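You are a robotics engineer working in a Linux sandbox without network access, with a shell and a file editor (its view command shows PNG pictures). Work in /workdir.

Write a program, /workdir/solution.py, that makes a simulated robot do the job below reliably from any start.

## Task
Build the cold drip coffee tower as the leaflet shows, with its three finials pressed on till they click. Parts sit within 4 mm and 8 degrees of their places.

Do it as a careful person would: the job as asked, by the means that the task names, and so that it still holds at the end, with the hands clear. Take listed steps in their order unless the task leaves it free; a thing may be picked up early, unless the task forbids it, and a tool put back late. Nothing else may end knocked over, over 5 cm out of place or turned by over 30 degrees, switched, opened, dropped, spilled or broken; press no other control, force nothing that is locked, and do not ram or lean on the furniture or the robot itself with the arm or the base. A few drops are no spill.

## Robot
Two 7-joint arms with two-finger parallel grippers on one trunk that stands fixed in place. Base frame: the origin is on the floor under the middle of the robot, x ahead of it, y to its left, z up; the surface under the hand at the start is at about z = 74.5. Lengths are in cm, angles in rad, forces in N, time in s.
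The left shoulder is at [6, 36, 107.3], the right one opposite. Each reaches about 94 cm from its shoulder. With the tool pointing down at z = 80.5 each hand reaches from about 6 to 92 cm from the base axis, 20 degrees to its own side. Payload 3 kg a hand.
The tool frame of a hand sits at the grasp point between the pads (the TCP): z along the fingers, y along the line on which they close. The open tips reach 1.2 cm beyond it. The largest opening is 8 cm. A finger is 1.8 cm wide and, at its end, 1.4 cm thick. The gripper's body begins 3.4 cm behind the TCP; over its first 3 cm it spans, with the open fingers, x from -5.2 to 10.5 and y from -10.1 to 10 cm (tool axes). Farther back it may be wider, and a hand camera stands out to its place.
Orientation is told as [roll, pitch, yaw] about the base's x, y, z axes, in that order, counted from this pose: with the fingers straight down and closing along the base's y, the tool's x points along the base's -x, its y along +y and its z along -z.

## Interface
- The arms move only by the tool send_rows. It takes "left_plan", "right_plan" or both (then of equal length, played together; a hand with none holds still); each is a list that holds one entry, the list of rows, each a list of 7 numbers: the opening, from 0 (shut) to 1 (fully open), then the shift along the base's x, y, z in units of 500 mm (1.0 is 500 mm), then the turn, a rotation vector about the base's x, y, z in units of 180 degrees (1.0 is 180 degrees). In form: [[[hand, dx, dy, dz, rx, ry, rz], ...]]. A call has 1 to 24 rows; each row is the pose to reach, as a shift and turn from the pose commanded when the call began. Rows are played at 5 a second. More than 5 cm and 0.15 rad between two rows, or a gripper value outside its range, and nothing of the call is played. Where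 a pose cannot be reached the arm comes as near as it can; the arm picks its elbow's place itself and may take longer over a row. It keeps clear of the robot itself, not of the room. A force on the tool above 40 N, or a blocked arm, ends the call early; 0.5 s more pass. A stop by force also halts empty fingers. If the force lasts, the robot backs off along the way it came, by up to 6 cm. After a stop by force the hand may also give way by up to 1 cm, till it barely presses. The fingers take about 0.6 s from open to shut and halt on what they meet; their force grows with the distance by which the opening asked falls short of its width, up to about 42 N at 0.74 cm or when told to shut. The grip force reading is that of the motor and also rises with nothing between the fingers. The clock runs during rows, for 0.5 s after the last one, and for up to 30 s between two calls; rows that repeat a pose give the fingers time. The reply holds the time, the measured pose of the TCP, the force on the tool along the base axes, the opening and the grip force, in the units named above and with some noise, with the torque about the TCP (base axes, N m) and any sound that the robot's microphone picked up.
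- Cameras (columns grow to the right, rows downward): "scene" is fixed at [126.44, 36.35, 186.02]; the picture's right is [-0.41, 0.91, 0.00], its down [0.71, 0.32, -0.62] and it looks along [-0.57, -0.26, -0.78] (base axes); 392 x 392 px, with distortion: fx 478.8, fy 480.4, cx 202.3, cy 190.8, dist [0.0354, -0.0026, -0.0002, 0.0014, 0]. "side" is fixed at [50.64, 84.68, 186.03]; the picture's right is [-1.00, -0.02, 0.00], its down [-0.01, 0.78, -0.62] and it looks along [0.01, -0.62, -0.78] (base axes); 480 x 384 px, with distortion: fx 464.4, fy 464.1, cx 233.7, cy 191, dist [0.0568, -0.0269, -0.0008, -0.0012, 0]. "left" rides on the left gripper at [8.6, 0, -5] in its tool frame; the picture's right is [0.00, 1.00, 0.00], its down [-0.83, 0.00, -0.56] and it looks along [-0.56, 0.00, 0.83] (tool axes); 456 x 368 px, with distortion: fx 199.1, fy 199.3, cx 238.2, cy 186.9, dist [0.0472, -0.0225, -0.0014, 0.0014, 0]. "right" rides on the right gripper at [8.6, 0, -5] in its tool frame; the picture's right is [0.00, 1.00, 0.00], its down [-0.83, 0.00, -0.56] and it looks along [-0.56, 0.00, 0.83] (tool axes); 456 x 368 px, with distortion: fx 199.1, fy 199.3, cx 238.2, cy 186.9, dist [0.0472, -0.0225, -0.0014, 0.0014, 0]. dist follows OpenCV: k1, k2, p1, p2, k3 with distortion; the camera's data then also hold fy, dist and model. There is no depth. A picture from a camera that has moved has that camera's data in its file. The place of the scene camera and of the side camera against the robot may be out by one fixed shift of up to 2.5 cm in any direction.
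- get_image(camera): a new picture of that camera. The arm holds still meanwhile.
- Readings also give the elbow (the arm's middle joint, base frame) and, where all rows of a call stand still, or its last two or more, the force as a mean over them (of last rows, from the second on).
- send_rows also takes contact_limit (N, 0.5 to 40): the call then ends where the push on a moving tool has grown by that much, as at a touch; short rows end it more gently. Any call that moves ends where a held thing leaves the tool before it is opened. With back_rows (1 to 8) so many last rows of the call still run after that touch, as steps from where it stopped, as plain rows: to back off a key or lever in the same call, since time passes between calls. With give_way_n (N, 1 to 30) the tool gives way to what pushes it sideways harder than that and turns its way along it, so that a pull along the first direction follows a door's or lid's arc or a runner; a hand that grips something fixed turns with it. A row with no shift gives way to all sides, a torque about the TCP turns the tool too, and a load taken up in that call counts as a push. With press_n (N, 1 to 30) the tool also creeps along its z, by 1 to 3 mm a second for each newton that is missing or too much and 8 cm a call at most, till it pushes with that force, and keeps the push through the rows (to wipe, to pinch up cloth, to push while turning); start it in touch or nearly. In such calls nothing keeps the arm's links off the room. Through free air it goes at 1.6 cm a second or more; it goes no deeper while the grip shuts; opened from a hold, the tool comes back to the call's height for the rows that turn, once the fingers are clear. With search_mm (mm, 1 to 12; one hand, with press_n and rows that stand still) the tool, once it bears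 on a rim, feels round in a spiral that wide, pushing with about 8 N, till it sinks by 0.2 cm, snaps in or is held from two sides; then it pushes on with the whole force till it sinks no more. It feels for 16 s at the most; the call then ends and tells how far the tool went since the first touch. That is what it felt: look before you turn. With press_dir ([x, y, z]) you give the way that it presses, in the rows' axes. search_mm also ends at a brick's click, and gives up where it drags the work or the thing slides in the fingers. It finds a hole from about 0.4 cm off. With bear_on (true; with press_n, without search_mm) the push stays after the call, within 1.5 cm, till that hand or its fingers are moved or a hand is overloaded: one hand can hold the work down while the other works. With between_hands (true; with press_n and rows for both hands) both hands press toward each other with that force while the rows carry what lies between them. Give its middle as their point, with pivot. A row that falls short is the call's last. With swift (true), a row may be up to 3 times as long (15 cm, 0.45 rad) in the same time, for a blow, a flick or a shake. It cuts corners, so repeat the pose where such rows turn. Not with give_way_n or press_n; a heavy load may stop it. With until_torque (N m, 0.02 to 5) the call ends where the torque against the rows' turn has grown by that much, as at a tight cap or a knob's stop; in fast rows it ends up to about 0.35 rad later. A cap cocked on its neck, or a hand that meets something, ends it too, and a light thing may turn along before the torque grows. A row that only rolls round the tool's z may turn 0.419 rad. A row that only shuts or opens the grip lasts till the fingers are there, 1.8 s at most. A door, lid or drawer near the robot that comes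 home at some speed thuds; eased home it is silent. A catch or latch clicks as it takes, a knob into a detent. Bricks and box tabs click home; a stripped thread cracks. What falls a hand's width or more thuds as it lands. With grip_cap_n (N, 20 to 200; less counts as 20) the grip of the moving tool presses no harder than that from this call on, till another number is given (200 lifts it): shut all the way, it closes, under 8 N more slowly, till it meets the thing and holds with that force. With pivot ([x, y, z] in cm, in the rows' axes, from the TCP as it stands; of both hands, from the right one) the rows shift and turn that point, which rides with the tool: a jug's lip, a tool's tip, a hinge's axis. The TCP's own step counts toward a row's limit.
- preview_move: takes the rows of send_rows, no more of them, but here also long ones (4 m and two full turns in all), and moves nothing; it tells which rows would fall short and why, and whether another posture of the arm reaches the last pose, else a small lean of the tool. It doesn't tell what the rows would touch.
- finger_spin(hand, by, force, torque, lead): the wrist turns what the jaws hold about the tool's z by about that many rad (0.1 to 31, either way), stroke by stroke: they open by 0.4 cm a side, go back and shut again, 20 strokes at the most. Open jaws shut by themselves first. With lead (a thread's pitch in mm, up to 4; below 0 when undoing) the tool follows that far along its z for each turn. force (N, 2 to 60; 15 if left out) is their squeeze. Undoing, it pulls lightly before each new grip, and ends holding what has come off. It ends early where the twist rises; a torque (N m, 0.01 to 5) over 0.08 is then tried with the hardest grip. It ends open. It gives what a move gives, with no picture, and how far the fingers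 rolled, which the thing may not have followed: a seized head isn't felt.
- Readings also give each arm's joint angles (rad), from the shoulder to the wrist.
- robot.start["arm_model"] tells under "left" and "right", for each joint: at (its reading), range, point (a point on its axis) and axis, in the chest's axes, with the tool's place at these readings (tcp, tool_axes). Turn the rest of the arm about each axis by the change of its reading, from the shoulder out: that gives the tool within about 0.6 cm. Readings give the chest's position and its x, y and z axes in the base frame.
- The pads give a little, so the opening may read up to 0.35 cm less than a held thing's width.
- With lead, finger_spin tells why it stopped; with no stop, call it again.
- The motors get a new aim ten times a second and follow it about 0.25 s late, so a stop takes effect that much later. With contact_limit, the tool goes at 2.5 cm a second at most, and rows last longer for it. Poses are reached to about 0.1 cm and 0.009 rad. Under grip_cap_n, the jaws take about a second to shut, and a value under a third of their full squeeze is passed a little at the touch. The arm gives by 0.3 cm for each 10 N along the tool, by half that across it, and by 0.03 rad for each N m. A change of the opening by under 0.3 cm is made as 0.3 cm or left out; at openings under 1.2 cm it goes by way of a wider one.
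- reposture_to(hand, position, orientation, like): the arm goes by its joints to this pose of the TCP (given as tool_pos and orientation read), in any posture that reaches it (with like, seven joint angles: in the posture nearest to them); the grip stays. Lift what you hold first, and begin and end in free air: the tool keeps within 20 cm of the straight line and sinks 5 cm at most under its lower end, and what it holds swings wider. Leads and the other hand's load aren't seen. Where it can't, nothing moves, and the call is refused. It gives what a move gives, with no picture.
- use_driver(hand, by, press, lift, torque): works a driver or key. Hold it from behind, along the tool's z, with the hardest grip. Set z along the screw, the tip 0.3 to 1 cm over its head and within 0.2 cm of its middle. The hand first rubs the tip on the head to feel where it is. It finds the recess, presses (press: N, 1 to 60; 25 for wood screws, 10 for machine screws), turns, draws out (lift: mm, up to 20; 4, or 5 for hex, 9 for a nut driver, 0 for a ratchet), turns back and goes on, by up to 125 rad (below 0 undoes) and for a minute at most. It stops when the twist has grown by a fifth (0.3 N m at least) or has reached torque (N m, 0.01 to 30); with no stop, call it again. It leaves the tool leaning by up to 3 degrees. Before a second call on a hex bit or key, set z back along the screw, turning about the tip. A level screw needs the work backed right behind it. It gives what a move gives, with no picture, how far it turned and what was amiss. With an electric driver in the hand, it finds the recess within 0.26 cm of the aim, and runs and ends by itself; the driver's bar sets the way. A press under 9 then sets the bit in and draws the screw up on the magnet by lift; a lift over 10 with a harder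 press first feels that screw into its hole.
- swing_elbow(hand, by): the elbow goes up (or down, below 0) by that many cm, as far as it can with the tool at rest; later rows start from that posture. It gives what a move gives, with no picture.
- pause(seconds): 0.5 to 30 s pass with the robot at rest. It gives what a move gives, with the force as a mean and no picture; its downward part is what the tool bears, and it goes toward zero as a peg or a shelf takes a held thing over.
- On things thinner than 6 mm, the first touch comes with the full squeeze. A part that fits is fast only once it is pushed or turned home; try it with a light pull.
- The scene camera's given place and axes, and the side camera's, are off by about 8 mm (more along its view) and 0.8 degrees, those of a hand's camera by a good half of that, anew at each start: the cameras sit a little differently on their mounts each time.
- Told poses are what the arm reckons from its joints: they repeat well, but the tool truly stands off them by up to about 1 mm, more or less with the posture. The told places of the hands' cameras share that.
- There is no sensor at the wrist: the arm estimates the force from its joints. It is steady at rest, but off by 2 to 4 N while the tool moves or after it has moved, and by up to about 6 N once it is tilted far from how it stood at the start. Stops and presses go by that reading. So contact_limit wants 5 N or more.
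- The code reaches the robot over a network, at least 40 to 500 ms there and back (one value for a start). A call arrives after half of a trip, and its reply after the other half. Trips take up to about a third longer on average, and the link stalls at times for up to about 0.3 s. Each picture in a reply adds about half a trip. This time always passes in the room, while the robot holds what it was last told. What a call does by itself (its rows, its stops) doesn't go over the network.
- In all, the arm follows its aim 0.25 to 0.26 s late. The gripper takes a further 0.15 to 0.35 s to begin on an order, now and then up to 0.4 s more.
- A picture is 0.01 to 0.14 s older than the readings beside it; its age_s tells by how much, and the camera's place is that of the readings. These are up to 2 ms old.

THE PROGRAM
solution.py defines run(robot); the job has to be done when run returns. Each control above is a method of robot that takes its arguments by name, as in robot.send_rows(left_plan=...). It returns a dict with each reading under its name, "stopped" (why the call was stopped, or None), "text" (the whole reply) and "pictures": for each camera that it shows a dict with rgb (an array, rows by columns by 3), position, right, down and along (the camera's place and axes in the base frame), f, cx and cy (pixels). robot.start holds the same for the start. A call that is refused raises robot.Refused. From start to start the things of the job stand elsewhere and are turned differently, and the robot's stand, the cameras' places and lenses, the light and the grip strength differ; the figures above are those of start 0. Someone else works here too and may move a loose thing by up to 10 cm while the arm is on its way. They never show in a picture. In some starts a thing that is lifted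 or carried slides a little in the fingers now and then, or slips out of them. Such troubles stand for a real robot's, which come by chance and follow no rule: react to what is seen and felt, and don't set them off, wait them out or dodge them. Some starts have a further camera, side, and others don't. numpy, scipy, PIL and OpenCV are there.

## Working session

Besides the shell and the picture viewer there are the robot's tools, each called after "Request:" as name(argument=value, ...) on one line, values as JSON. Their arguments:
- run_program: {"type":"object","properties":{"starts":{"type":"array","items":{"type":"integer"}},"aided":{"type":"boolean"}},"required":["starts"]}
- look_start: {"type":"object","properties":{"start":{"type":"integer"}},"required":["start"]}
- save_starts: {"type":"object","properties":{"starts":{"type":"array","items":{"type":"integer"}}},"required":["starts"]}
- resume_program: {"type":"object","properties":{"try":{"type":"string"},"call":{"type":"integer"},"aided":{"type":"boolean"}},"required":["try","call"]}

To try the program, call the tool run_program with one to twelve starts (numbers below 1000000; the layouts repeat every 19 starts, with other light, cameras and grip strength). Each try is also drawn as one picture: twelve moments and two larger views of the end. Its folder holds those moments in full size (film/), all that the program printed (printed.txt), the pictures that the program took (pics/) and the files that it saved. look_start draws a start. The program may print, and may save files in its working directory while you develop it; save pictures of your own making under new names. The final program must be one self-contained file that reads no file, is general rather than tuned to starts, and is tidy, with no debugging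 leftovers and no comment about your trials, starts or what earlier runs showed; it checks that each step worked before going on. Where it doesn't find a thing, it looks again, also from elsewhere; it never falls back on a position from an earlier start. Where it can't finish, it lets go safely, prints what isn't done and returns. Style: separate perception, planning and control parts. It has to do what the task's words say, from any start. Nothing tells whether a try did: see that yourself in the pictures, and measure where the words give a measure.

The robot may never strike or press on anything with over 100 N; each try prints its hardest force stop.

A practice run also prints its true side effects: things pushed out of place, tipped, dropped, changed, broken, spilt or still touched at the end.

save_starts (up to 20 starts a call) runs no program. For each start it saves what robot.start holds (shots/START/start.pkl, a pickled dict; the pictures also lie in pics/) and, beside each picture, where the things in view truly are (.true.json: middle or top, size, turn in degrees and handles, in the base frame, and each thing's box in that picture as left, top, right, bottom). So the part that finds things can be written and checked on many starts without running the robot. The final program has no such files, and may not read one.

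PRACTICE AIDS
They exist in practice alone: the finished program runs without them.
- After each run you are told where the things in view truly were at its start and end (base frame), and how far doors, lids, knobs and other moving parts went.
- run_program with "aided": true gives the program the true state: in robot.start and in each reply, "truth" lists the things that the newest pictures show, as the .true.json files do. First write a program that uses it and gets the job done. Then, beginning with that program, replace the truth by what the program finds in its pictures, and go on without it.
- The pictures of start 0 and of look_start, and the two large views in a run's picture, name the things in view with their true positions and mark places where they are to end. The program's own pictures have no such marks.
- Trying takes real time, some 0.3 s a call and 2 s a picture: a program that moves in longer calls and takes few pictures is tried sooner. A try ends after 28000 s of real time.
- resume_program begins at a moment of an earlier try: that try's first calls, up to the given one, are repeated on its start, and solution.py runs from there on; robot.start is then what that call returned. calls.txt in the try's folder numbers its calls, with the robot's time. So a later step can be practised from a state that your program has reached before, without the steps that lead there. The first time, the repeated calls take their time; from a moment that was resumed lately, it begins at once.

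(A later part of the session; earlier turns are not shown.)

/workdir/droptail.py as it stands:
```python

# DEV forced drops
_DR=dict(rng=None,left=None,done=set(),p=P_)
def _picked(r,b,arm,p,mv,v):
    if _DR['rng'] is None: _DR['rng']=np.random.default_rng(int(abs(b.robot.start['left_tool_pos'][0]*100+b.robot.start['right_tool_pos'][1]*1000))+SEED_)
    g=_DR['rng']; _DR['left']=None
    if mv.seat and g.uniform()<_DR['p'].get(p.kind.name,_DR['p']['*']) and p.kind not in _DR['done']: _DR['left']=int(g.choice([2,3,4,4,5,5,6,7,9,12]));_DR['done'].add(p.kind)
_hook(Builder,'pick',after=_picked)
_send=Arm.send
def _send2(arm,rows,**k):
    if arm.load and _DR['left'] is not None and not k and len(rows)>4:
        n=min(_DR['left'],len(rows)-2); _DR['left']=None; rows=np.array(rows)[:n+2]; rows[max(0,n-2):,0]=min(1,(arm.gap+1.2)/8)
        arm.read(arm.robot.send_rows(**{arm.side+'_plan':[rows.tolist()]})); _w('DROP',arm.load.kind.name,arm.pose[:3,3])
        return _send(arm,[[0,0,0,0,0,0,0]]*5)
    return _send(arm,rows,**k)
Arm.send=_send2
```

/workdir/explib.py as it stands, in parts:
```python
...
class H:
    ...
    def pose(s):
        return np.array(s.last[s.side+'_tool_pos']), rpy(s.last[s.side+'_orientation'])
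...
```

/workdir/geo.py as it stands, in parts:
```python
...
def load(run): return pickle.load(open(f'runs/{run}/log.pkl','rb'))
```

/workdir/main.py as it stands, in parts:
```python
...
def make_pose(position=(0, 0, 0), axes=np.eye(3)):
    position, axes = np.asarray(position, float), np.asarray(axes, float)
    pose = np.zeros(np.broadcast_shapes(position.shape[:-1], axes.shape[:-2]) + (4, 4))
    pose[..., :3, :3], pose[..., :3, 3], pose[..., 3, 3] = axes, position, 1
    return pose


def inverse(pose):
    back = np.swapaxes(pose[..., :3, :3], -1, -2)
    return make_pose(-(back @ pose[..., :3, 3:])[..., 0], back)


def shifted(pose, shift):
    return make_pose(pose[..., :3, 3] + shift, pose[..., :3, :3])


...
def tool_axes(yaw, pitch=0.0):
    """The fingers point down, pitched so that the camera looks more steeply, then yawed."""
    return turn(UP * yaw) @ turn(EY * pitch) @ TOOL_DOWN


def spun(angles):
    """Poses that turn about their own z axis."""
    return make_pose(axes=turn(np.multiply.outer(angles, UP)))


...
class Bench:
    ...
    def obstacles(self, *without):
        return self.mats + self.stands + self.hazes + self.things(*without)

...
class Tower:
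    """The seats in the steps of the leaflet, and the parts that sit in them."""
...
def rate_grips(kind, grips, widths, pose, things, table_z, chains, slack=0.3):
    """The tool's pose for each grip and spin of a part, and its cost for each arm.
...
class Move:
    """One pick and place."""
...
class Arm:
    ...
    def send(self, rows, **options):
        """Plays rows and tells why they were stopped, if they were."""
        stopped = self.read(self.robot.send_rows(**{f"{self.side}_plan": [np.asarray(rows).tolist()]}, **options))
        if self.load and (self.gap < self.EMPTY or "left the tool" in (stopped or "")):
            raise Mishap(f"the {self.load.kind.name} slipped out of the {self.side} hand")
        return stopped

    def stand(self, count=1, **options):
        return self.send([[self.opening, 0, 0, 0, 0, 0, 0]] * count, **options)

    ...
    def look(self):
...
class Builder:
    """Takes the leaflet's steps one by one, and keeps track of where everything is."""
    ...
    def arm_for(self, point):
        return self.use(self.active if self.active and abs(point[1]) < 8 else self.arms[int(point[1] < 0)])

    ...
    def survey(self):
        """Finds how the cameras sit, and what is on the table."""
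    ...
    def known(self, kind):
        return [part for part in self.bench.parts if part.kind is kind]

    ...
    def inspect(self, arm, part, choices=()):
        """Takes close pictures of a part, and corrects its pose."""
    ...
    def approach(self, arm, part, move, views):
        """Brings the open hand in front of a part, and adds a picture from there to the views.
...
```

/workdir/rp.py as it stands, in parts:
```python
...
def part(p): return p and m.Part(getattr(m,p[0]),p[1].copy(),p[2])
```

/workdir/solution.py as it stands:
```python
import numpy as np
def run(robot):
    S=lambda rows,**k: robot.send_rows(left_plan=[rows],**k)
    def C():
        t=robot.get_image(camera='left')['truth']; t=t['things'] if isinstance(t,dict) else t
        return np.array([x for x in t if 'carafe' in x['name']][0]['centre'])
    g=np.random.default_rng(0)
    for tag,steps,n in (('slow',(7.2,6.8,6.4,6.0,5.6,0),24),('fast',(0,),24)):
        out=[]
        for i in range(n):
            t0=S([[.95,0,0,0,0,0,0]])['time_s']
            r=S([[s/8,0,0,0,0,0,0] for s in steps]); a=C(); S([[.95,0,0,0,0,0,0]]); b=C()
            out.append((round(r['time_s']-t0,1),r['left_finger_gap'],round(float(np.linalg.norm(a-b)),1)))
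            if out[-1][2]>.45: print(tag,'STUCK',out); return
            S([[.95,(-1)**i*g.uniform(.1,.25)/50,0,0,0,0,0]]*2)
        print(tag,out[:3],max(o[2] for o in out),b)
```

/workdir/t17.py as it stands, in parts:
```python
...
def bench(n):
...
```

```bash
cd /workdir; python - <<'E'
import pickle
for n in (0,2,4,7,11,12,13,17,18):
    s=pickle.load(open(f'shots/{n}/start.pkl','rb')); print(n,s['left_tool_pos'],end='; ')
E
cat > xtail.py <<'E'

def run(robot):
    _S['f']=open('dev.txt','w'); R=_R(robot); b=Builder(R)
    kind,h,slant,slow=SET_[round(robot.start['left_tool_pos'][0],2)]
    b.survey(); b.tower=Tower(b.known(BASE)[0]); part=b.known(kind)[0]
    arm=b.arm_for(part.centre); views=b.inspect(arm,part); w=2*kind.radius
    g=np.array([make_pose(h*UP,tool_axes(0,np.radians(s))) for s in (slant,-slant)])
    tools,c=rate_grips(kind,g,[w,w],part.pose,b.bench.obstacles(part),b.bench.height,[arm.chain])
    mv=Move(0,0,tools.reshape(-1,4,4)[np.argmin(c)],w); b.approach(arm,part,mv,views); arm.go(mv.take,1.0)
    def C():
        arm.look(); return np.array([t for t in _S['truth'] if _N.get(t['name']) is kind][0]['centre'])
    rng=np.random.default_rng(1); c0=C(); gaps=[]; n=0; piv=make_pose(part.centre)
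    for i in range(70):
        for j in range(3):
            arm.go(shifted(piv@spun(rng.uniform(-.17,.17))@inverse(piv)@mv.take,np.r_[rng.uniform(-.15,.15,2),rng.uniform(-.1,.15)]))
            arm.send([[s/8,0,0,0,0,0,0] for s in ((w+1.2,w+.8,w+.4,w,w-.4,0) if slow else (0,))]); gaps.append(arm.gap); arm.stand(); n+=1
        c=C(); d=(c-c0)@arm.pose[:3,1]
        if abs(d)>.55:
            arm.go(shifted(arm.pose,UP)); up=C()[2]-c[2]; arm.go(shifted(arm.pose,-UP))
            if up>.6: print('STUCK',gaps[-3:]); break
    print(kind.name,h,slant,slow,'cycles',n,'gaps',min(gaps),max(gaps),c-c0)
E

```

```text
0 [53.14, 12.52, 103.54]; 2 [40.72, 4.62, 106.25]; 4 [53.45, 15.86, 102.35]; 7 [61.64, 26.53, 106.09]; 11 [49.27, 14.88, 99.33]; 12 [40.92, 3.02, 109.48]; 13 [64.24, 20.26, 105.37]; 17 [53.77, 11.87, 108.93]; 18 [51.78, 24.69, 103.54]; 
```

```bash
cd /workdir && ls && wc -l src/*.py && cat xtail.py && cat mk.py
```

```text
__pycache__
ba.py
cache
cam.py
dev.py
devtail.py
droptail.py
e40.py
e41.py
e42.py
e43.py
e44.py
e45.py
e46.py
e47.py
e48.py
e49.py
ed.py
explib.py
geo.py
lay.py
lg.sh
main.py
mk.py
mounts.pkl
o1.txt
o2.txt
ph.py
pics
prof.py
rp.py
runs
sheet.py
shots
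show.py
solution.py
src
src_013
src_old
start0
t1.py
t10.py
t11.py
t12.py
t13.py
t14.py
t15.py
t16.py
t17.py
t18.py
t19.py
t2.py
t20.py
t21.py
t22.py
t23.py
t24.py
t25.py
t26.py
t27.py
t28.py
t29.py
t3.py
t30.py
t31.py
t32.py
t33.py
t34.py
t35.py
t36.py
t37.py
t38.py
t39.py
t4.py
t40.py
t41.py
t42.py
t43.py
t44.py
t45.py
t5.py
t6.py
t7.py
t8.py
t9.py
u1.py
u2.py
u3.py
u4.py
u5.py
u6.py
up.py
v
xp.py
xtail.py
    95 src/a_head.py
   305 src/b_kit.py
   155 src/c_cam.py
   150 src/d_fit.py
   116 src/e_col.py
   362 src/f_find.py
   157 src/g_track.py
    95 src/h_kin.py
   163 src/i_clear.py
   249 src/j_plan.py
   116 src/k_arm.py
   563 src/l_build.py
  2526 total

def run(robot):
    _S['f']=open('dev.txt','w'); R=_R(robot); b=Builder(R)
    kind,h,slant,slow=SET_[round(robot.start['left_tool_pos'][0],2)]
    b.survey(); b.tower=Tower(b.known(BASE)[0]); part=b.known(kind)[0]
    arm=b.arm_for(part.centre); views=b.inspect(arm,part); w=2*kind.radius
    g=np.array([make_pose(h*UP,tool_axes(0,np.radians(s))) for s in (slant,-slant)])
    tools,c=rate_grips(kind,g,[w,w],part.pose,b.bench.obstacles(part),b.bench.height,[arm.chain])
    mv=Move(0,0,tools.reshape(-1,4,4)[np.argmin(c)],w); b.approach(arm,part,mv,views); arm.go(mv.take,1.0)
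    def C():
        arm.look(); return np.array([t for t in _S['truth'] if _N.get(t['name']) is kind][0]['centre'])
    rng=np.random.default_rng(1); c0=C(); gaps=[]; n=0; piv=make_pose(part.centre)
    for i in range(70):
        for j in range(3):
            arm.go(shifted(piv@spun(rng.uniform(-.17,.17))@inverse(piv)@mv.take,np.r_[rng.uniform(-.15,.15,2),rng.uniform(-.1,.15)]))
            arm.send([[s/8,0,0,0,0,0,0] for s in ((w+1.2,w+.8,w+.4,w,w-.4,0) if slow else (0,))]); gaps.append(arm.gap); arm.stand(); n+=1
        c=C(); d=(c-c0)@arm.pose[:3,1]
        if abs(d)>.55:
            arm.go(shifted(arm.pose,UP)); up=C()[2]-c[2]; arm.go(shifted(arm.pose,-UP))
            if up>.6: print('STUCK',gaps[-3:]); break
    print(kind.name,h,slant,slow,'cycles',n,'gaps',min(gaps),max(gaps),c-c0)
import glob,sys
s=''.join(open(f).read() for f in sorted(glob.glob('/workdir/src/*.py')))
open('/workdir/main.py','w').write(s)
if 'dev' in sys.argv: open('/workdir/solution.py','w').write(s+open('/workdir/devtail.py').read())
if 'final' in sys.argv: open('/workdir/solution.py','w').write(s)
if 'drop' in sys.argv: open('/workdir/solution.py','w').write(s+open('/workdir/devtail.py').read()+open('/workdir/droptail.py').read().replace('P_)',sys.argv[2]+')').replace('SEED_',sys.argv[3]))
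```

```bash
cd /workdir && cat src/k_arm.py && cat devtail.py && cat droptail.py
```

```text
# ======================================================================================
# Control
# ======================================================================================

class Mishap(Exception):
    """Something went otherwise than planned; the step may be tried again."""


class Arm:
    """One arm with its gripper and its camera."""

    WIDEST, EMPTY = 8.0, 0.45

    def __init__(self, robot, side):
        self.robot, self.side, self.sign = robot, side, 1 if side == "left" else -1
        chest = make_pose(robot.start["chest position"], np.transpose(robot.start["chest axes"]))
        self.chain = Chain(robot.start["arm_model"][side], chest)
        self.mount = np.eye(4)  # how the camera sits against its told place
        self.offset = np.zeros(3)  # from the tool's reading to its place as the camera's data give it
        self.opening, self.snaps = 1.0, 0
        self.load = None  # the part in the hand, with its pose in the tool's frame
        self.width = 0.0  # of that part where it was taken
        self.trail = []  # the paths by which it came
        self.load_views = []  # the newest pictures since the part was taken
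        self.read(robot.start)

    def read(self, reply):
        axes = Rotation.from_euler("xyz", reply[f"{self.side}_orientation"]).as_matrix() @ TOOL_DOWN
        self.pose = make_pose(reply[f"{self.side}_tool_pos"] + self.offset, axes)
        self.joints = np.array(reply[f"{self.side}_joint angles"])
        self.gap = reply[f"{self.side}_finger_gap"]
        self.snaps += any(line.startswith("heard") and ("snap" in line or "click" in line)
                          for line in reply["text"].splitlines())
        return reply["stopped"]

    def held(self):
        return Part(self.load.kind, self.pose @ self.load.pose)

    def rows(self, path, origin):
        """The rows for a path; their turns run on smoothly past half a turn."""
        turns = rotvec(path[:, :3, :3] @ origin[:3, :3].T)
        for k in range(1, len(turns)):
            same = turns[k] + 2 * np.pi * np.outer([0, -1, 1], unit(turns[k]))
            turns[k] = same[np.argmin(np.linalg.norm(same - turns[k - 1], axis=1))]
        return np.c_[np.full(len(path), self.opening), (path[:, :3, 3] - origin[:3, 3]) / 50, turns / np.pi]

    def send(self, rows, **options):
        """Plays rows and tells why they were stopped, if they were."""
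        stopped = self.read(self.robot.send_rows(**{f"{self.side}_plan": [np.asarray(rows).tolist()]}, **options))
        if self.load and (self.gap < self.EMPTY or "left the tool" in (stopped or "")):
            raise Mishap(f"the {self.load.kind.name} slipped out of the {self.side} hand")
        return stopped

    def stand(self, count=1, **options):
        return self.send([[self.opening, 0, 0, 0, 0, 0, 0]] * count, **options)

    def play(self, path, **options):
        origin = self.pose
        while len(path):
            rows = self.rows(path[:23], origin)
            steps = np.pi * np.linalg.norm(np.diff(rows[:, 4:], axis=0), axis=1)
            count = 1 + int(np.argmax(np.r_[(steps > 0.148) | (np.linalg.norm(rows[1:, 4:], axis=1) > 0.97), True]))
            stopped = self.send(np.r_[rows[:count], rows[count - 1:count]], **options)
            if stopped:
                return stopped
            origin, path = path[count - 1], path[count:]
        return None

    def go(self, pose, stride=4.0, **options):
        """Goes straight to a pose, by the stride in each row."""
        return self.play(path_through(self.pose, pose, stride=stride), **options)

    def is_at(self, pose, within=0.5):
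        return (np.linalg.norm(self.pose[:3, 3] - pose[:3, 3]) < within
                and np.linalg.norm(rotvec(self.pose[:3, :3] @ pose[:3, :3].T)) < within / 10)

    def can_follow(self, path):
        few = path[np.unique(np.linspace(0, len(path) - 1, 24).round().astype(int))]
        try:
            reply = self.robot.preview_move(**{f"{self.side}_plan": [self.rows(few, self.pose).tolist()]})
        except self.robot.Refused:
            return False
        return "fall short" not in reply["text"]

    def set_gap(self, gap):
        if self.opening != gap / self.WIDEST:
            self.opening = gap / self.WIDEST
            self.stand()

    def raise_elbow(self):
        """The elbow sags as the hand turns to and fro; this brings it back up while the tool stays."""
        easy, able = self.chain.solve(self.chain.forward(self.joints[None])[2], self.joints[None], 10, ease=0.4)
        high, now = self.chain.forward(np.r_[easy, [self.joints]])[0][:, 3, 2]
        if able[0] and high > now + 1.5:
            self.read(self.robot.swing_elbow(hand=self.side, by=float(high - now)))

    def is_contorted(self, by=1.3):
        """Whether the joints are far from the easy posture for the tool's pose."""
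        return np.abs(self.joints - self.chain.reach(self.pose[None])[0][0]).max() > by

    def reposture(self, pose):
        """Goes to a pose by the joints, into an easy posture."""
        orientation = Rotation.from_matrix(pose[:3, :3] @ TOOL_DOWN).as_euler("xyz")
        like = self.chain.reach(pose[None])[0][0]
        self.read(self.robot.reposture_to(hand=self.side, position=pose[:3, 3].tolist(),
                                          orientation=orientation.tolist(), like=like.tolist()))

    def look(self):
        picture = self.robot.get_image(camera=self.side)["pictures"][self.side]
        view = View(picture, self.mount, self.gap, self.load)
        self.offset = self.offset + view.tool[:3, 3] - self.pose[:3, 3]
        self.pose = view.tool
        self.load_views = self.load_views[-2:] + [view] if self.load else []
        return view




# DEV ----------------------------------------------------------------------------------
import time as _t, pickle as _p, traceback as _tb, builtins as _b
np.set_printoptions(precision=2, suppress=True, linewidth=200)
_N={'drip tower base':BASE,'drip carafe':CARAFE,'short tower post':SHORT_POST,'long tower post':LONG_POST,'tower deck':DECK,'grounds glass':GROUNDS_GLASS,'filter stone':STONE,'water flask':FLASK,'flask lid':LID,'finial':FINIAL}
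_KN={v:k for k,v in list(globals().items()) if isinstance(v,Kind)}
_S=dict(truth=[],n=0,t=0,log=[],calls=0,f=None,b=None)
def _w(*a):
    print(f"{_S['t']:.0f}s c{_S['calls']} p{_S['n']}",*a,file=_S['f'],flush=True)
def _pk(p): return p and (_KN[p.kind],p.pose.copy(),p.score)
def _err(p):
    T=[t for t in _S['truth'] if _N.get(t['name']) is p.kind]
    if not T: return f'{p.centre} t{np.degrees(np.arccos(np.clip(p.axis[2],-1,1))):.0f} s{p.score:.2f} notruth'
    t=min(T,key=lambda t:np.linalg.norm(p.centre-t['centre']))
    s=f"{p.centre} err{p.centre-t['centre']} t{np.degrees(np.arccos(np.clip(p.axis[2],-1,1))):.1f}/{t['tilt']} s{p.score:.2f}"
    if p.kind.keyed: s+=f" dyaw{(np.degrees(np.arctan2(p.pose[1,0],p.pose[0,0]))-t['yaw']-90+60)%120-60:.1f}"
    return s
class _R:
    def __init__(s,r): s.r=r; s.start=r.start; s.Refused=r.Refused
    def __getattr__(s,k):
        def f(**kw):
            try: o=getattr(s.r,k)(**kw)
            except s.Refused as e: _w('REFUSED',k,e); raise
            _S['calls']+=1; _S['t']=o.get('time_s',_S['t'])
            if k=='get_image':
                t=o.get('truth') or []; _S['truth']=t['things'] if isinstance(t,dict) else t
                _S['pic']={a:b for a,b in o['pictures'][kw['camera']].items() if a!='rgb'}
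            ex=[x for x in o['text'].split('\n') if x and not x.startswith(('left_','right_','chest','time_s','left joints','right joints','stopped','every row','stops so far'))] if k!='get_image' else []
            if o['stopped'] or ex:
                side='left' if 'left_plan' in kw else 'right'
                _w('   ',k,(o['stopped'] or '')[:90],str(ex)[:230],o.get(side+'_tool_pos'),o.get(side+'_force'),o.get(side+'_finger_gap'))
            if k=='reposture_to': _w('REPOSTURE',kw['hand'])
            return o
        return f
def _hook(c,name,after=None,before=None):
    o=getattr(c,name) if isinstance(c,type) else c[name]
    def f(*a,**k):
        if before: before(*a,**k)
        r=o(*a,**k)
        if after: after(r,*a,**k)
        return r
    if isinstance(c,type): setattr(c,name,f)
    else: c[name]=f
def _look(v,arm):
    v.n=_S['n']; _S['n']+=1
    _S['log'].append(dict(ev='view',n=v.n,side=arm.side,pic=_S['pic'],mount=arm.mount,gap=arm.gap,load=_pk(arm.load),truth=_S['truth'],joints=arm.joints,call=_S['calls']))
def _ev(ev,views=(),**k):
    B=_S['b']; bench=B.bench
    _S['log'].append(dict(ev=ev,views=[v.n for v in views],parts=[_pk(p) for p in bench.parts],fix=[_pk(p) if isinstance(p,Part) else (p.pose,p.section,p.half_width) for p in bench.fixtures],
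        mats=[(p.pose,p.section,p.half_width) for p in bench.mats],outline=bench.outline,height=bench.height,bare=bench.bare if ev=='survey' else None,
        seats=[bench.parts.index(s.part) if s.part in bench.parts else None for s in B.tower.seats] if B.tower else None,**k))
def _held(arm): return Part(arm.load.kind,arm.pose@arm.load.pose,arm.load.score)
_hook(Arm,'look',_look)
_hook(Builder,'__init__',lambda r,b,robot:_S.update(b=b))
_hook(Builder,'survey',lambda r,b:(_ev('survey'),_w('survey',b.bench.height,[(p.kind.name[:5],round(p.score,2)) for p in b.bench.parts+b.bench.fixtures if isinstance(p,Part)])))
_hook(globals(),'find_again',before=lambda p,v,bench:_ev('inspect',v,part=bench.parts.index(p)),after=lambda r,p,v,bench:_w('inspect',p.kind.name,len(v),_err(r) if r else 'NONE','moved %.1f'%np.linalg.norm(r.centre-p.centre) if r else ''))
_hook(Builder,'confirm',before=lambda b,p,v:_ev('confirm',v,part=b.bench.parts.index(p)),after=lambda r,b,p,v:_w('  confirm',_err(p)))
_hook(Builder,'pick',before=lambda b,arm,p,mv,v:_w('PICK',p.kind.name,arm.side,'c%.1f'%mv.cost,'ball' if mv.as_ball else 'seat' if mv.seat else 'rest','lean %.0f'%np.degrees(angle_between(mv.take[:3,2],-UP)),'slant %.0f'%np.degrees(angle_between(mv.take[:3,2],-p.axis))),after=lambda r,b,arm,*a:_w('  gap',arm.gap,'q',arm.joints))
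_hook(Builder,'recover',before=lambda b:_p.dump(_S['log'],open('log.pkl','wb')))
_hook(globals(),'fit_tower',before=lambda t,g,v,b:_ev('tower',v,guides=[t.seats.index(s) for s in g]),after=lambda r,t,g,v,b:_w('  tower',r,'%.2f'%_S['tshare'],[_err(s.part) for s in g][:1]))
_hook(globals(),'fit_parts',after=lambda r,p,*a,**k:p[0].kind is BASE and _S.update(tshare=r[1]))
_hook(globals(),'find_tower',before=lambda t,v,b:_ev('findtower',v),after=lambda r,t,v,b:_w('FINDTOWER',r,_err(t.foot.part)))
_hook(globals(),'find_parts',before=lambda w,v,bench,known,lo,hi,*a,**k:_S['b'].bench is bench and _ev('find',v,wanted={_KN[a]:b for a,b in w.items()},lo=lo,hi=hi))
def _play(r,arm,path,**k):
    if len(path)>3 and not r:
        q=arm.chain.follow(path[None],_S['q0'])[0][0,-1]; d=np.abs(q-arm.joints).max()
        _S['log'].append(dict(ev='play',side=arm.side,q0=_S['q0'],q1=arm.joints,path=path.astype('f4')))
_hook(Arm,'play',before=lambda arm,path,**k:_S.update(q0=arm.joints),after=_play)
def _elb(r,arm):
    if np.abs(arm.joints-_S['qe']).max()>1e-9: _w('  elbow',_S['qe'],arm.joints,arm.pose[:3,3]-_S['pe'])
_hook(Arm,'raise_elbow',before=lambda arm:_S.update(qe=arm.joints,pe=arm.pose[:3,3]),after=_elb)
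_hook(globals(),'fit_load',before=lambda l,v,th:_ev('load',v,load=_pk(l)),after=lambda r,l,v,th:_w('  load',r.pose[:3,3]-l.pose[:3,3],np.degrees(rotvec(r.pose[:3,:3]@l.pose[:3,:3].T)),'s%.2f'%r.score))
_hook(Builder,'sink',before=lambda b,arm,t:arm.load and _w('  over',_err(_held(arm)),'lean %.0f'%np.degrees(angle_between(arm.pose[:3,2],-UP))),after=lambda r,b,arm,t:_w('  left %.2f'%r))
_hook(globals(),'is_gone',after=lambda r,p,v,b:r and (_ev('gone',v,part=b.parts.index(p)),_w('GONE',p.kind.name,_err(p))))
_hook(Builder,'check_seat',before=lambda b,arm,p,s:_ev('seat',part=b.bench.parts.index(p),seat=b.tower.seats.index(s),first=_S['n']),after=lambda r,b,arm,p,s:_w('SEATED',p.kind.name,_err(p),'cpu %.0f'%_t.process_time()))
_hook(Builder,'put_by',after=lambda r,b,arm,g:_w('PUTBY',r.kind.name,r.centre,r.axis))
_hook(Builder,'search_near',after=lambda r,b,p:_w('search_near',p.kind.name,[_err(q) for q in b.known(p.kind)]))
_hook(Builder,'search_table',after=lambda r,b:(_ev('search'),_w('search_table',{k.name:len(b.known(k)) for k in CONTENTS if len(b.known(k))<CONTENTS[k]})))
_hook(Builder,'travel',after=lambda r,b,arm,end,then=None:r or _w('NOWAY',arm.side,arm.pose[:3,3],end[:3,3],end[:3,2],arm.joints))
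_hook(Builder,'retrace',after=lambda r,b,arm:_w('RETRACE',r))
_hook(Mishap,'__init__',lambda r,s,msg:_w('MISHAP',msg))
_run=run
def run(robot):
    _S['f']=open('dev.txt','w')
    try: _run(_R(robot))
    except Exception: _w(_tb.format_exc()); print(_tb.format_exc()[-600:])
    _w('END cpu %.0f'%_t.process_time()); _p.dump(_S['log'],open('log.pkl','wb'))

# DEV forced drops
_DR=dict(rng=None,left=None,done=set(),p=P_)
def _picked(r,b,arm,p,mv,v):
    if _DR['rng'] is None: _DR['rng']=np.random.default_rng(int(abs(b.robot.start['left_tool_pos'][0]*100+b.robot.start['right_tool_pos'][1]*1000))+SEED_)
    g=_DR['rng']; _DR['left']=None
    if mv.seat and g.uniform()<_DR['p'].get(p.kind.name,_DR['p']['*']) and p.kind not in _DR['done']: _DR['left']=int(g.choice([2,3,4,4,5,5,6,7,9,12]));_DR['done'].add(p.kind)
_hook(Builder,'pick',after=_picked)
_send=Arm.send
def _send2(arm,rows,**k):
    if arm.load and _DR['left'] is not None and not k and len(rows)>4:
        n=min(_DR['left'],len(rows)-2); _DR['left']=None; rows=np.array(rows)[:n+2]; rows[max(0,n-2):,0]=min(1,(arm.gap+1.2)/8)
        arm.read(arm.robot.send_rows(**{arm.side+'_plan':[rows.tolist()]})); _w('DROP',arm.load.kind.name,arm.pose[:3,3])
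        return _send(arm,[[0,0,0,0,0,0,0]]*5)
    return _send(arm,rows,**k)
Arm.send=_send2
```

```bash
cd /workdir && cat src/l_build.py | head -300
```

```text
NOMINAL_TABLE = 74.5
TOUCH = 6.0  # the push at which a feeling move ends
STRAY = 10.0  # how far someone else may move a thing
SURVEY_HEIGHT = 33.5
SURVEY_POSES = [(58, 10, 0, 10), (36, 10, 0, 5), (36, 42, 0, 5), (58, 45, 0, 10), (62, 55, -80, 0), (70, 32, -150, 0),
                (45, 50, -70, 10), (45, 8, 60, 5), (66, 12, 50, 15)]  # x, y, yaw and pitch of the left hand


class Builder:
    """Takes the leaflet's steps one by one, and keeps track of where everything is."""

    def __init__(self, robot):
        self.robot = robot
        self.arms = [Arm(robot, "left"), Arm(robot, "right")]
        self.bench, self.tower, self.active = Bench(NOMINAL_TABLE), None, None
        self.missing = []  # parts that have gone, where they were last
        self.reachable = {}  # parts that the tower won't keep the hands from, and where they were then
        self.failures = 0  # in a row
        self.tried = []  # the moves that were begun meanwhile

    # ---- Getting about ---------------------------------------------------------------

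    def travel(self, arm, end, then=None):
        """Goes to a pose by a clear path, such that the arm can go on straight to another."""
        arm.raise_elbow()
        if arm.load and not is_pinched(arm.load, arm.gap):
            self.look_at_load(arm)
        hand = hand_spheres(arm.gap, arm.load)
        paths = (path for ways in ways_out(arm.pose, end) for path in routes(
            arm.chain, arm.joints, arm.pose, end, ways, hand, self.bench.obstacles(), self.bench.height, then))
        for path in itertools.islice(paths, 4):
            if arm.can_follow(path if then is None else np.r_[path, [then]]):
                arm.trail.append(np.r_[[arm.pose], path])
                stopped = arm.play(path)
                if stopped or not arm.is_at(end):
                    raise Mishap(f"the {arm.side} arm was held up: {stopped}")
                return True
        return False

    def rise(self, arm, height):
        """Takes the whole hand above a height, straight up or drawn back first."""
        hand = hand_spheres(arm.gap, arm.load)
        lack = -hand_gaps(arm.pose[None], hand, [], height)[0, 0]
        return lack < 0.5 or any(self.travel(arm, shifted(drawn_back(arm.pose, back), lack * UP)) for back in (0, 4, 9))

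    @contextlib.contextmanager
    def wary_of(self, arm, *hazes):
        """Lifts the hand above spaces in which something may be, and keeps the hands out of them meanwhile."""
        hand = hand_spheres(arm.gap, arm.load)
        gaps = hand_gaps(arm.pose[None], hand, hazes, self.bench.height)[0, 1:]
        if gaps.min() < 0:
            self.rise(arm, max(space.pose[2, 3] for space, gap in zip(hazes, gaps) if gap < 0) + 1)
        self.bench.hazes = list(hazes)
        try:
            yield
        finally:
            self.bench.hazes = []

    def retrace(self, arm):
        """Goes back along the last path, if that is still clear."""
        path = arm.trail.pop() if arm.trail else None
        if path is None or not arm.is_at(path[-1], 1.0):
            return False
        gaps = hand_gaps(path, hand_spheres(arm.gap, arm.load), self.bench.obstacles(), self.bench.height)
        return bool((gaps >= np.minimum(gaps[-1], 0.3)).all()) and not arm.play(path[::-1])

    def park(self, arm):
        pose = make_pose([33, 57 * arm.sign, self.bench.height + 37.5], TOOL_DOWN)
        while not arm.is_at(pose) and not self.travel(arm, pose):
            if not self.retrace(arm):
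                if not self.rise(arm, self.bench.height + 44):
                    raise Mishap(f"the {arm.side} arm finds no way back")
                arm.reposture(shifted(pose, 10 * UP))
                arm.go(pose)
                break
        if arm.is_contorted(0.6):
            arm.reposture(pose)

    def use(self, arm):
        """Only one arm works at a time; the other waits at its side."""
        if self.active is not arm:
            self.park(self.arms[arm is self.arms[0]])
            self.active = arm
        return arm

    def arm_for(self, point):
        return self.use(self.active if self.active and abs(point[1]) < 8 else self.arms[int(point[1] < 0)])

    # ---- Looking ---------------------------------------------------------------------

    def look_at(self, arm, targets, count, choices=(), earlier=(), others=True):
        """Pictures of some points from several sides. The choices are the tool's axes to prefer."""
        hand, views = hand_spheres(arm.gap, arm.load), []
        yaws = np.array([0, 1.2, -1.2, 2.2, -2.2]) + RANDOM.uniform(-0.4, 0.4) * bool(self.failures)
        choices = [*choices, *[tool_axes(yaw) for yaw in yaws if not arm.load]]

        def plan(axes):
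            eyes = [view.eye for view in [*earlier, *views]]
            return viewpoints(arm.chain, axes, targets, hand, arm.load, self.bench, count - len(views), eyes)

        worths = [plan(axes)[1] * (1.4 if k == 0 else 1) for k, axes in enumerate(choices)] if others else [0]
        for k in np.argsort(worths)[::-1]:
            views += [arm.look() for tool in plan(choices[k])[0][::-1] if self.travel(arm, tool)]
            if len(views) == count:
                break
        return views

    def look_at_load(self, arm):
        """Takes a picture, and corrects how the load sits in the hand."""
        view = arm.look()
        arm.load = fit_load(arm.load, arm.load_views, self.bench.things())
        return view

    def look_round(self, arm, centre):
        """Pictures of the table round a place."""
        around = lattice(*[np.linspace(-13, 13, 5)] * 2, [0]).reshape(-1, 3)
        return self.look_at(arm, np.r_[centre[:2], self.bench.height + 3] + around, 4, [arm.pose[:3, :3]] * bool(arm.load))

    def sweep(self, arm, shift=0 * UP):
        """Pictures of the arm's half of the table from above."""
        views = []
        for x, y, yaw, pitch in SURVEY_POSES:
            pose = make_pose([x, y * arm.sign, self.bench.height + SURVEY_HEIGHT] + shift,
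                             tool_axes(np.radians(yaw) * arm.sign, np.radians(pitch)))
            poses = shifted(pose, np.outer([0, 6, 12], UP))
            clear = hand_gaps(poses, hand_spheres(arm.WIDEST), self.bench.obstacles(), self.bench.height).min(1) > 2.5
            if clear.any() and self.travel(self.use(arm), poses[clear][0]):
                arm.set_gap(arm.WIDEST)
                views.append(arm.look())
        return views

    def survey(self):
        """Finds how the cameras sit, and what is on the table."""
        for arm in self.arms:
            arm.go(shifted(arm.pose, max(0, NOMINAL_TABLE + SURVEY_HEIGHT - arm.pose[2, 3]) * UP))
        views, heights = [], []
        for arm in self.arms:
            own = self.sweep(arm)
            arm.mount, height = calibrate(own, NOMINAL_TABLE)
            views += own
            heights.append(height)
        self.bench = survey_bench(views, float(np.mean(heights)))

    def known(self, kind):
        return [part for part in self.bench.parts if part.kind is kind]

    def loose(self, kind=None):
        fixed = self.tower.parts() if self.tower else []
        return [part for part in self.bench.parts if kind in (None, part.kind) and part not in fixed]

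    def lacking(self):
        return {kind: count - len(self.known(kind)) for kind, count in CONTENTS.items() if len(self.known(kind)) < count}

    def lose(self, part):
        if part in self.bench.parts:
            self.bench.parts.remove(part)
        self.missing.append(part)

    def note_gone(self, views, *but):
        """Takes note of the loose parts that these views no longer show."""
        gone = [part for part in self.loose() if part not in but and is_gone(part, views, self.bench)]
        for part in gone:
            self.lose(part)
        return gone

    def search_near(self, part):
        """Looks round the place where a part was last."""
        views = self.look_round(self.arm_for(part.centre), part.centre)
        self.note_gone(views)
        low, high = part.centre[:2] - part.reach - 18, part.centre[:2] + part.reach + 18
        self.bench.parts += find_parts(self.lacking(), views, self.bench, self.bench.things(), low, high)

    def search_table(self):
        """Looks over the whole table for the parts that are lacking, from other places than before."""
        shift = np.r_[RANDOM.uniform(-5, 5, 2), 0]
        views = [view for arm in self.arms for view in self.sweep(arm, shift)]
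        self.note_gone(views)
        low, high = self.bench.outline.min(0), self.bench.outline.max(0)
        self.bench.parts += find_parts(self.lacking(), views, self.bench, self.bench.things(), low, high)
        if self.tower and self.lacking():
            self.search_tower(views)
        self.missing = []

    def search_tower(self, views):
        """Looks for parts that have fallen onto the tower."""
        middle, height = self.tower.foot.part.centre, self.tower.top() + 10 - self.bench.height
        arm = self.arm_for(middle)
        views = views + self.look_at(arm, np.concatenate([part.skin() for part in self.tower.parts()]), 3)
        self.bench.parts += find_parts(self.lacking(), views, self.bench, self.bench.things(),
                                       middle[:2] - 13, middle[:2] + 13, height, keen=True)

    def catch_up(self):
        """Looks for the parts that have gone, before a hand comes near the table again."""
        while self.missing:
            with self.wary_of(self.active, *[haze(part.centre, 18, self.bench.height + 15) for part in self.missing]):
                part = self.missing[0]
                self.search_near(part)
                self.missing = [other for other in self.missing[1:] if other.kind in self.lacking()]
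                if part.kind in self.lacking():
                    self.search_table()

    def inspect(self, arm, part, choices=()):
        """Takes close pictures of a part, and corrects its pose."""
        with self.wary_of(arm, haze(part.centre, part.kind.radius + STRAY, part.skin(200)[:, 2].max() - 1)):
            views = self.look_at(arm, part.skin(), 2 if part.kind in (SHORT_POST, LONG_POST, DECK) else 3, choices)
        if len(views) < 2:
            raise Mishap(f"the {arm.side} hand gets no view of the {part.kind.name}")
        found = find_again(part, views, self.bench)
        if found is None:
            self.lose(part)
            raise Mishap(f"the {part.kind.name} is not where it was")
        part.pose, part.score = found.pose, found.score
        if self.note_gone(views, part):
            raise Mishap(f"the {self.missing[0].kind.name} has been moved")
        return views

    def confirm(self, part, views):
        """Checks that the newest view shows the part where the others did, and refines its pose."""
        things = self.bench.things(part)
        motion, share = fit_parts([part], views[-1:], things, spring([0.3, 0.3, 0.02], 0.01))
        drift = np.linalg.norm(to_world(motion, part.centre[None])[0] - part.centre)
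        if drift > 0.4 or share < 0.25 or is_gone(part, views[-1:], self.bench):
            raise Mishap(f"the {part.kind.name} has shifted")
        motion, _ = fit_parts([part], views, things, spring(0.2, 0.05), FINE)
        part.pose = levelled(Part(part.kind, motion @ part.pose), views, things).pose

    def follow_tower(self, arm, guides, views):
        """Corrects the tower's place from the views. If they don't show it there, finds it anew and says so."""
        if fit_tower(self.tower, guides, views, self.bench):
            return True
        foot = self.tower.foot.part
        with self.wary_of(arm, haze(foot.centre, BASE.radius + STRAY, self.tower.top())):
            views = self.look_round(arm, foot.centre)
        if not (views and find_tower(self.tower, views, self.bench)):
            raise Mishap("the tower is not where it was")
        return False

    # ---- Picking and placing ---------------------------------------------------------

    def planner(self, part, seats, later=None, change=0.3, bench=None):
        """The change is the cost of taking the other arm."""
        chains, costs = zip(*[(arm.chain, 0 if arm is self.active else change) for arm in self.arms])
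        return Planner(part, seats, self.tower, bench or self.bench, chains, costs, self.tried, later)

    def approach(self, arm, part, move, views):
        """Brings the open hand in front of a part, and adds a picture from there to the views.
        Tells whether the part is turned as the move supposes."""
        retreat = retreat_of(part.kind, inverse(part.pose) @ move.take)
        arm.set_gap(min(open_gap(move.width), arm.opening * arm.WIDEST))
        if not self.travel(arm, drawn_back(move.take, retreat), move.take):
            raise Mishap(f"the {arm.side} arm finds no way to the {part.kind.name}")
        arm.set_gap(open_gap(move.width))
        views.append(arm.look())
        before = Part(part.kind, part.pose)
        self.confirm(part, views)
        if part.kind is not FINIAL:
            move.take = part.pose @ inverse(before.pose) @ move.take
            return True
        part.pose = (find_again(part, views, self.bench) or part).pose
        move.take = shifted(move.take, part.centre - before.centre)
        return move.as_ball or angle_between(part.axis, before.axis) < 0.35

    def pick(self, arm, part, move, views):
        kind, front = part.kind, drawn_back(move.take, retreat_of(part.kind, inverse(part.pose) @ move.take))
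        try:
            if not arm.is_at(front, 0.15):
                arm.go(front)
            arm.go(move.take, 0.45, contact_limit=TOUCH + 1)
            if not arm.is_at(move.take, 0.3):
                raise Mishap(f"the fingers met something at the {kind.name}")
            views.append(arm.look())
            self.confirm(part, views)
            arm.set_gap(0)
            if abs(arm.gap - move.width + 0.1) > 0.45 + 0.3 * move.as_ball:
                raise Mishap(f"the fingers closed to {arm.gap} cm on the {kind.name}")
        except Mishap:
            arm.set_gap(open_gap(move.width))
            arm.go(front, 1.5)
            raise
        arm.width = move.width
        arm.load = squared_up(Part(kind, inverse(views[-1].tool) @ (upright(part) if move.as_ball else part).pose))
        self.bench.parts.remove(part)
        arm.go(shifted(arm.pose, lift_of(kind) * UP), 1.0)
        if kind is FINIAL:
            arm.go(drawn_back(arm.pose, LIFT), 1.0)

    def carry(self, arm, goal, above, targets=None):
        """Brings the load over its goal, with pictures of the targets on the way. Gives the pictures."""
        views = []
        for tool in placements(arm.load, arm.gap, goal, arm.pose, arm.chain, self.bench.obstacles(), self.bench.height)[:8]:
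            if targets is not None and len(views) < 2:
                views += self.look_at(arm, targets, 2, [tool[:3, :3]], views, others=False)
            if self.travel(arm, shifted(tool, above * UP), tool):
                return views + [self.look_at_load(arm)]
        raise Mishap(f"the {arm.side} arm finds no way to carry the {arm.load.kind.name}")

    def poise(self, arm, goal, above):
        """Brings the load to just above its goal. Gives a picture from there."""
        if arm.go(shifted(aligned(arm.load, goal, arm.pose), above * UP), 0.5, contact_limit=2 * TOUCH):
            arm.go(shifted(arm.pose, 2 * UP), 1.0)
```

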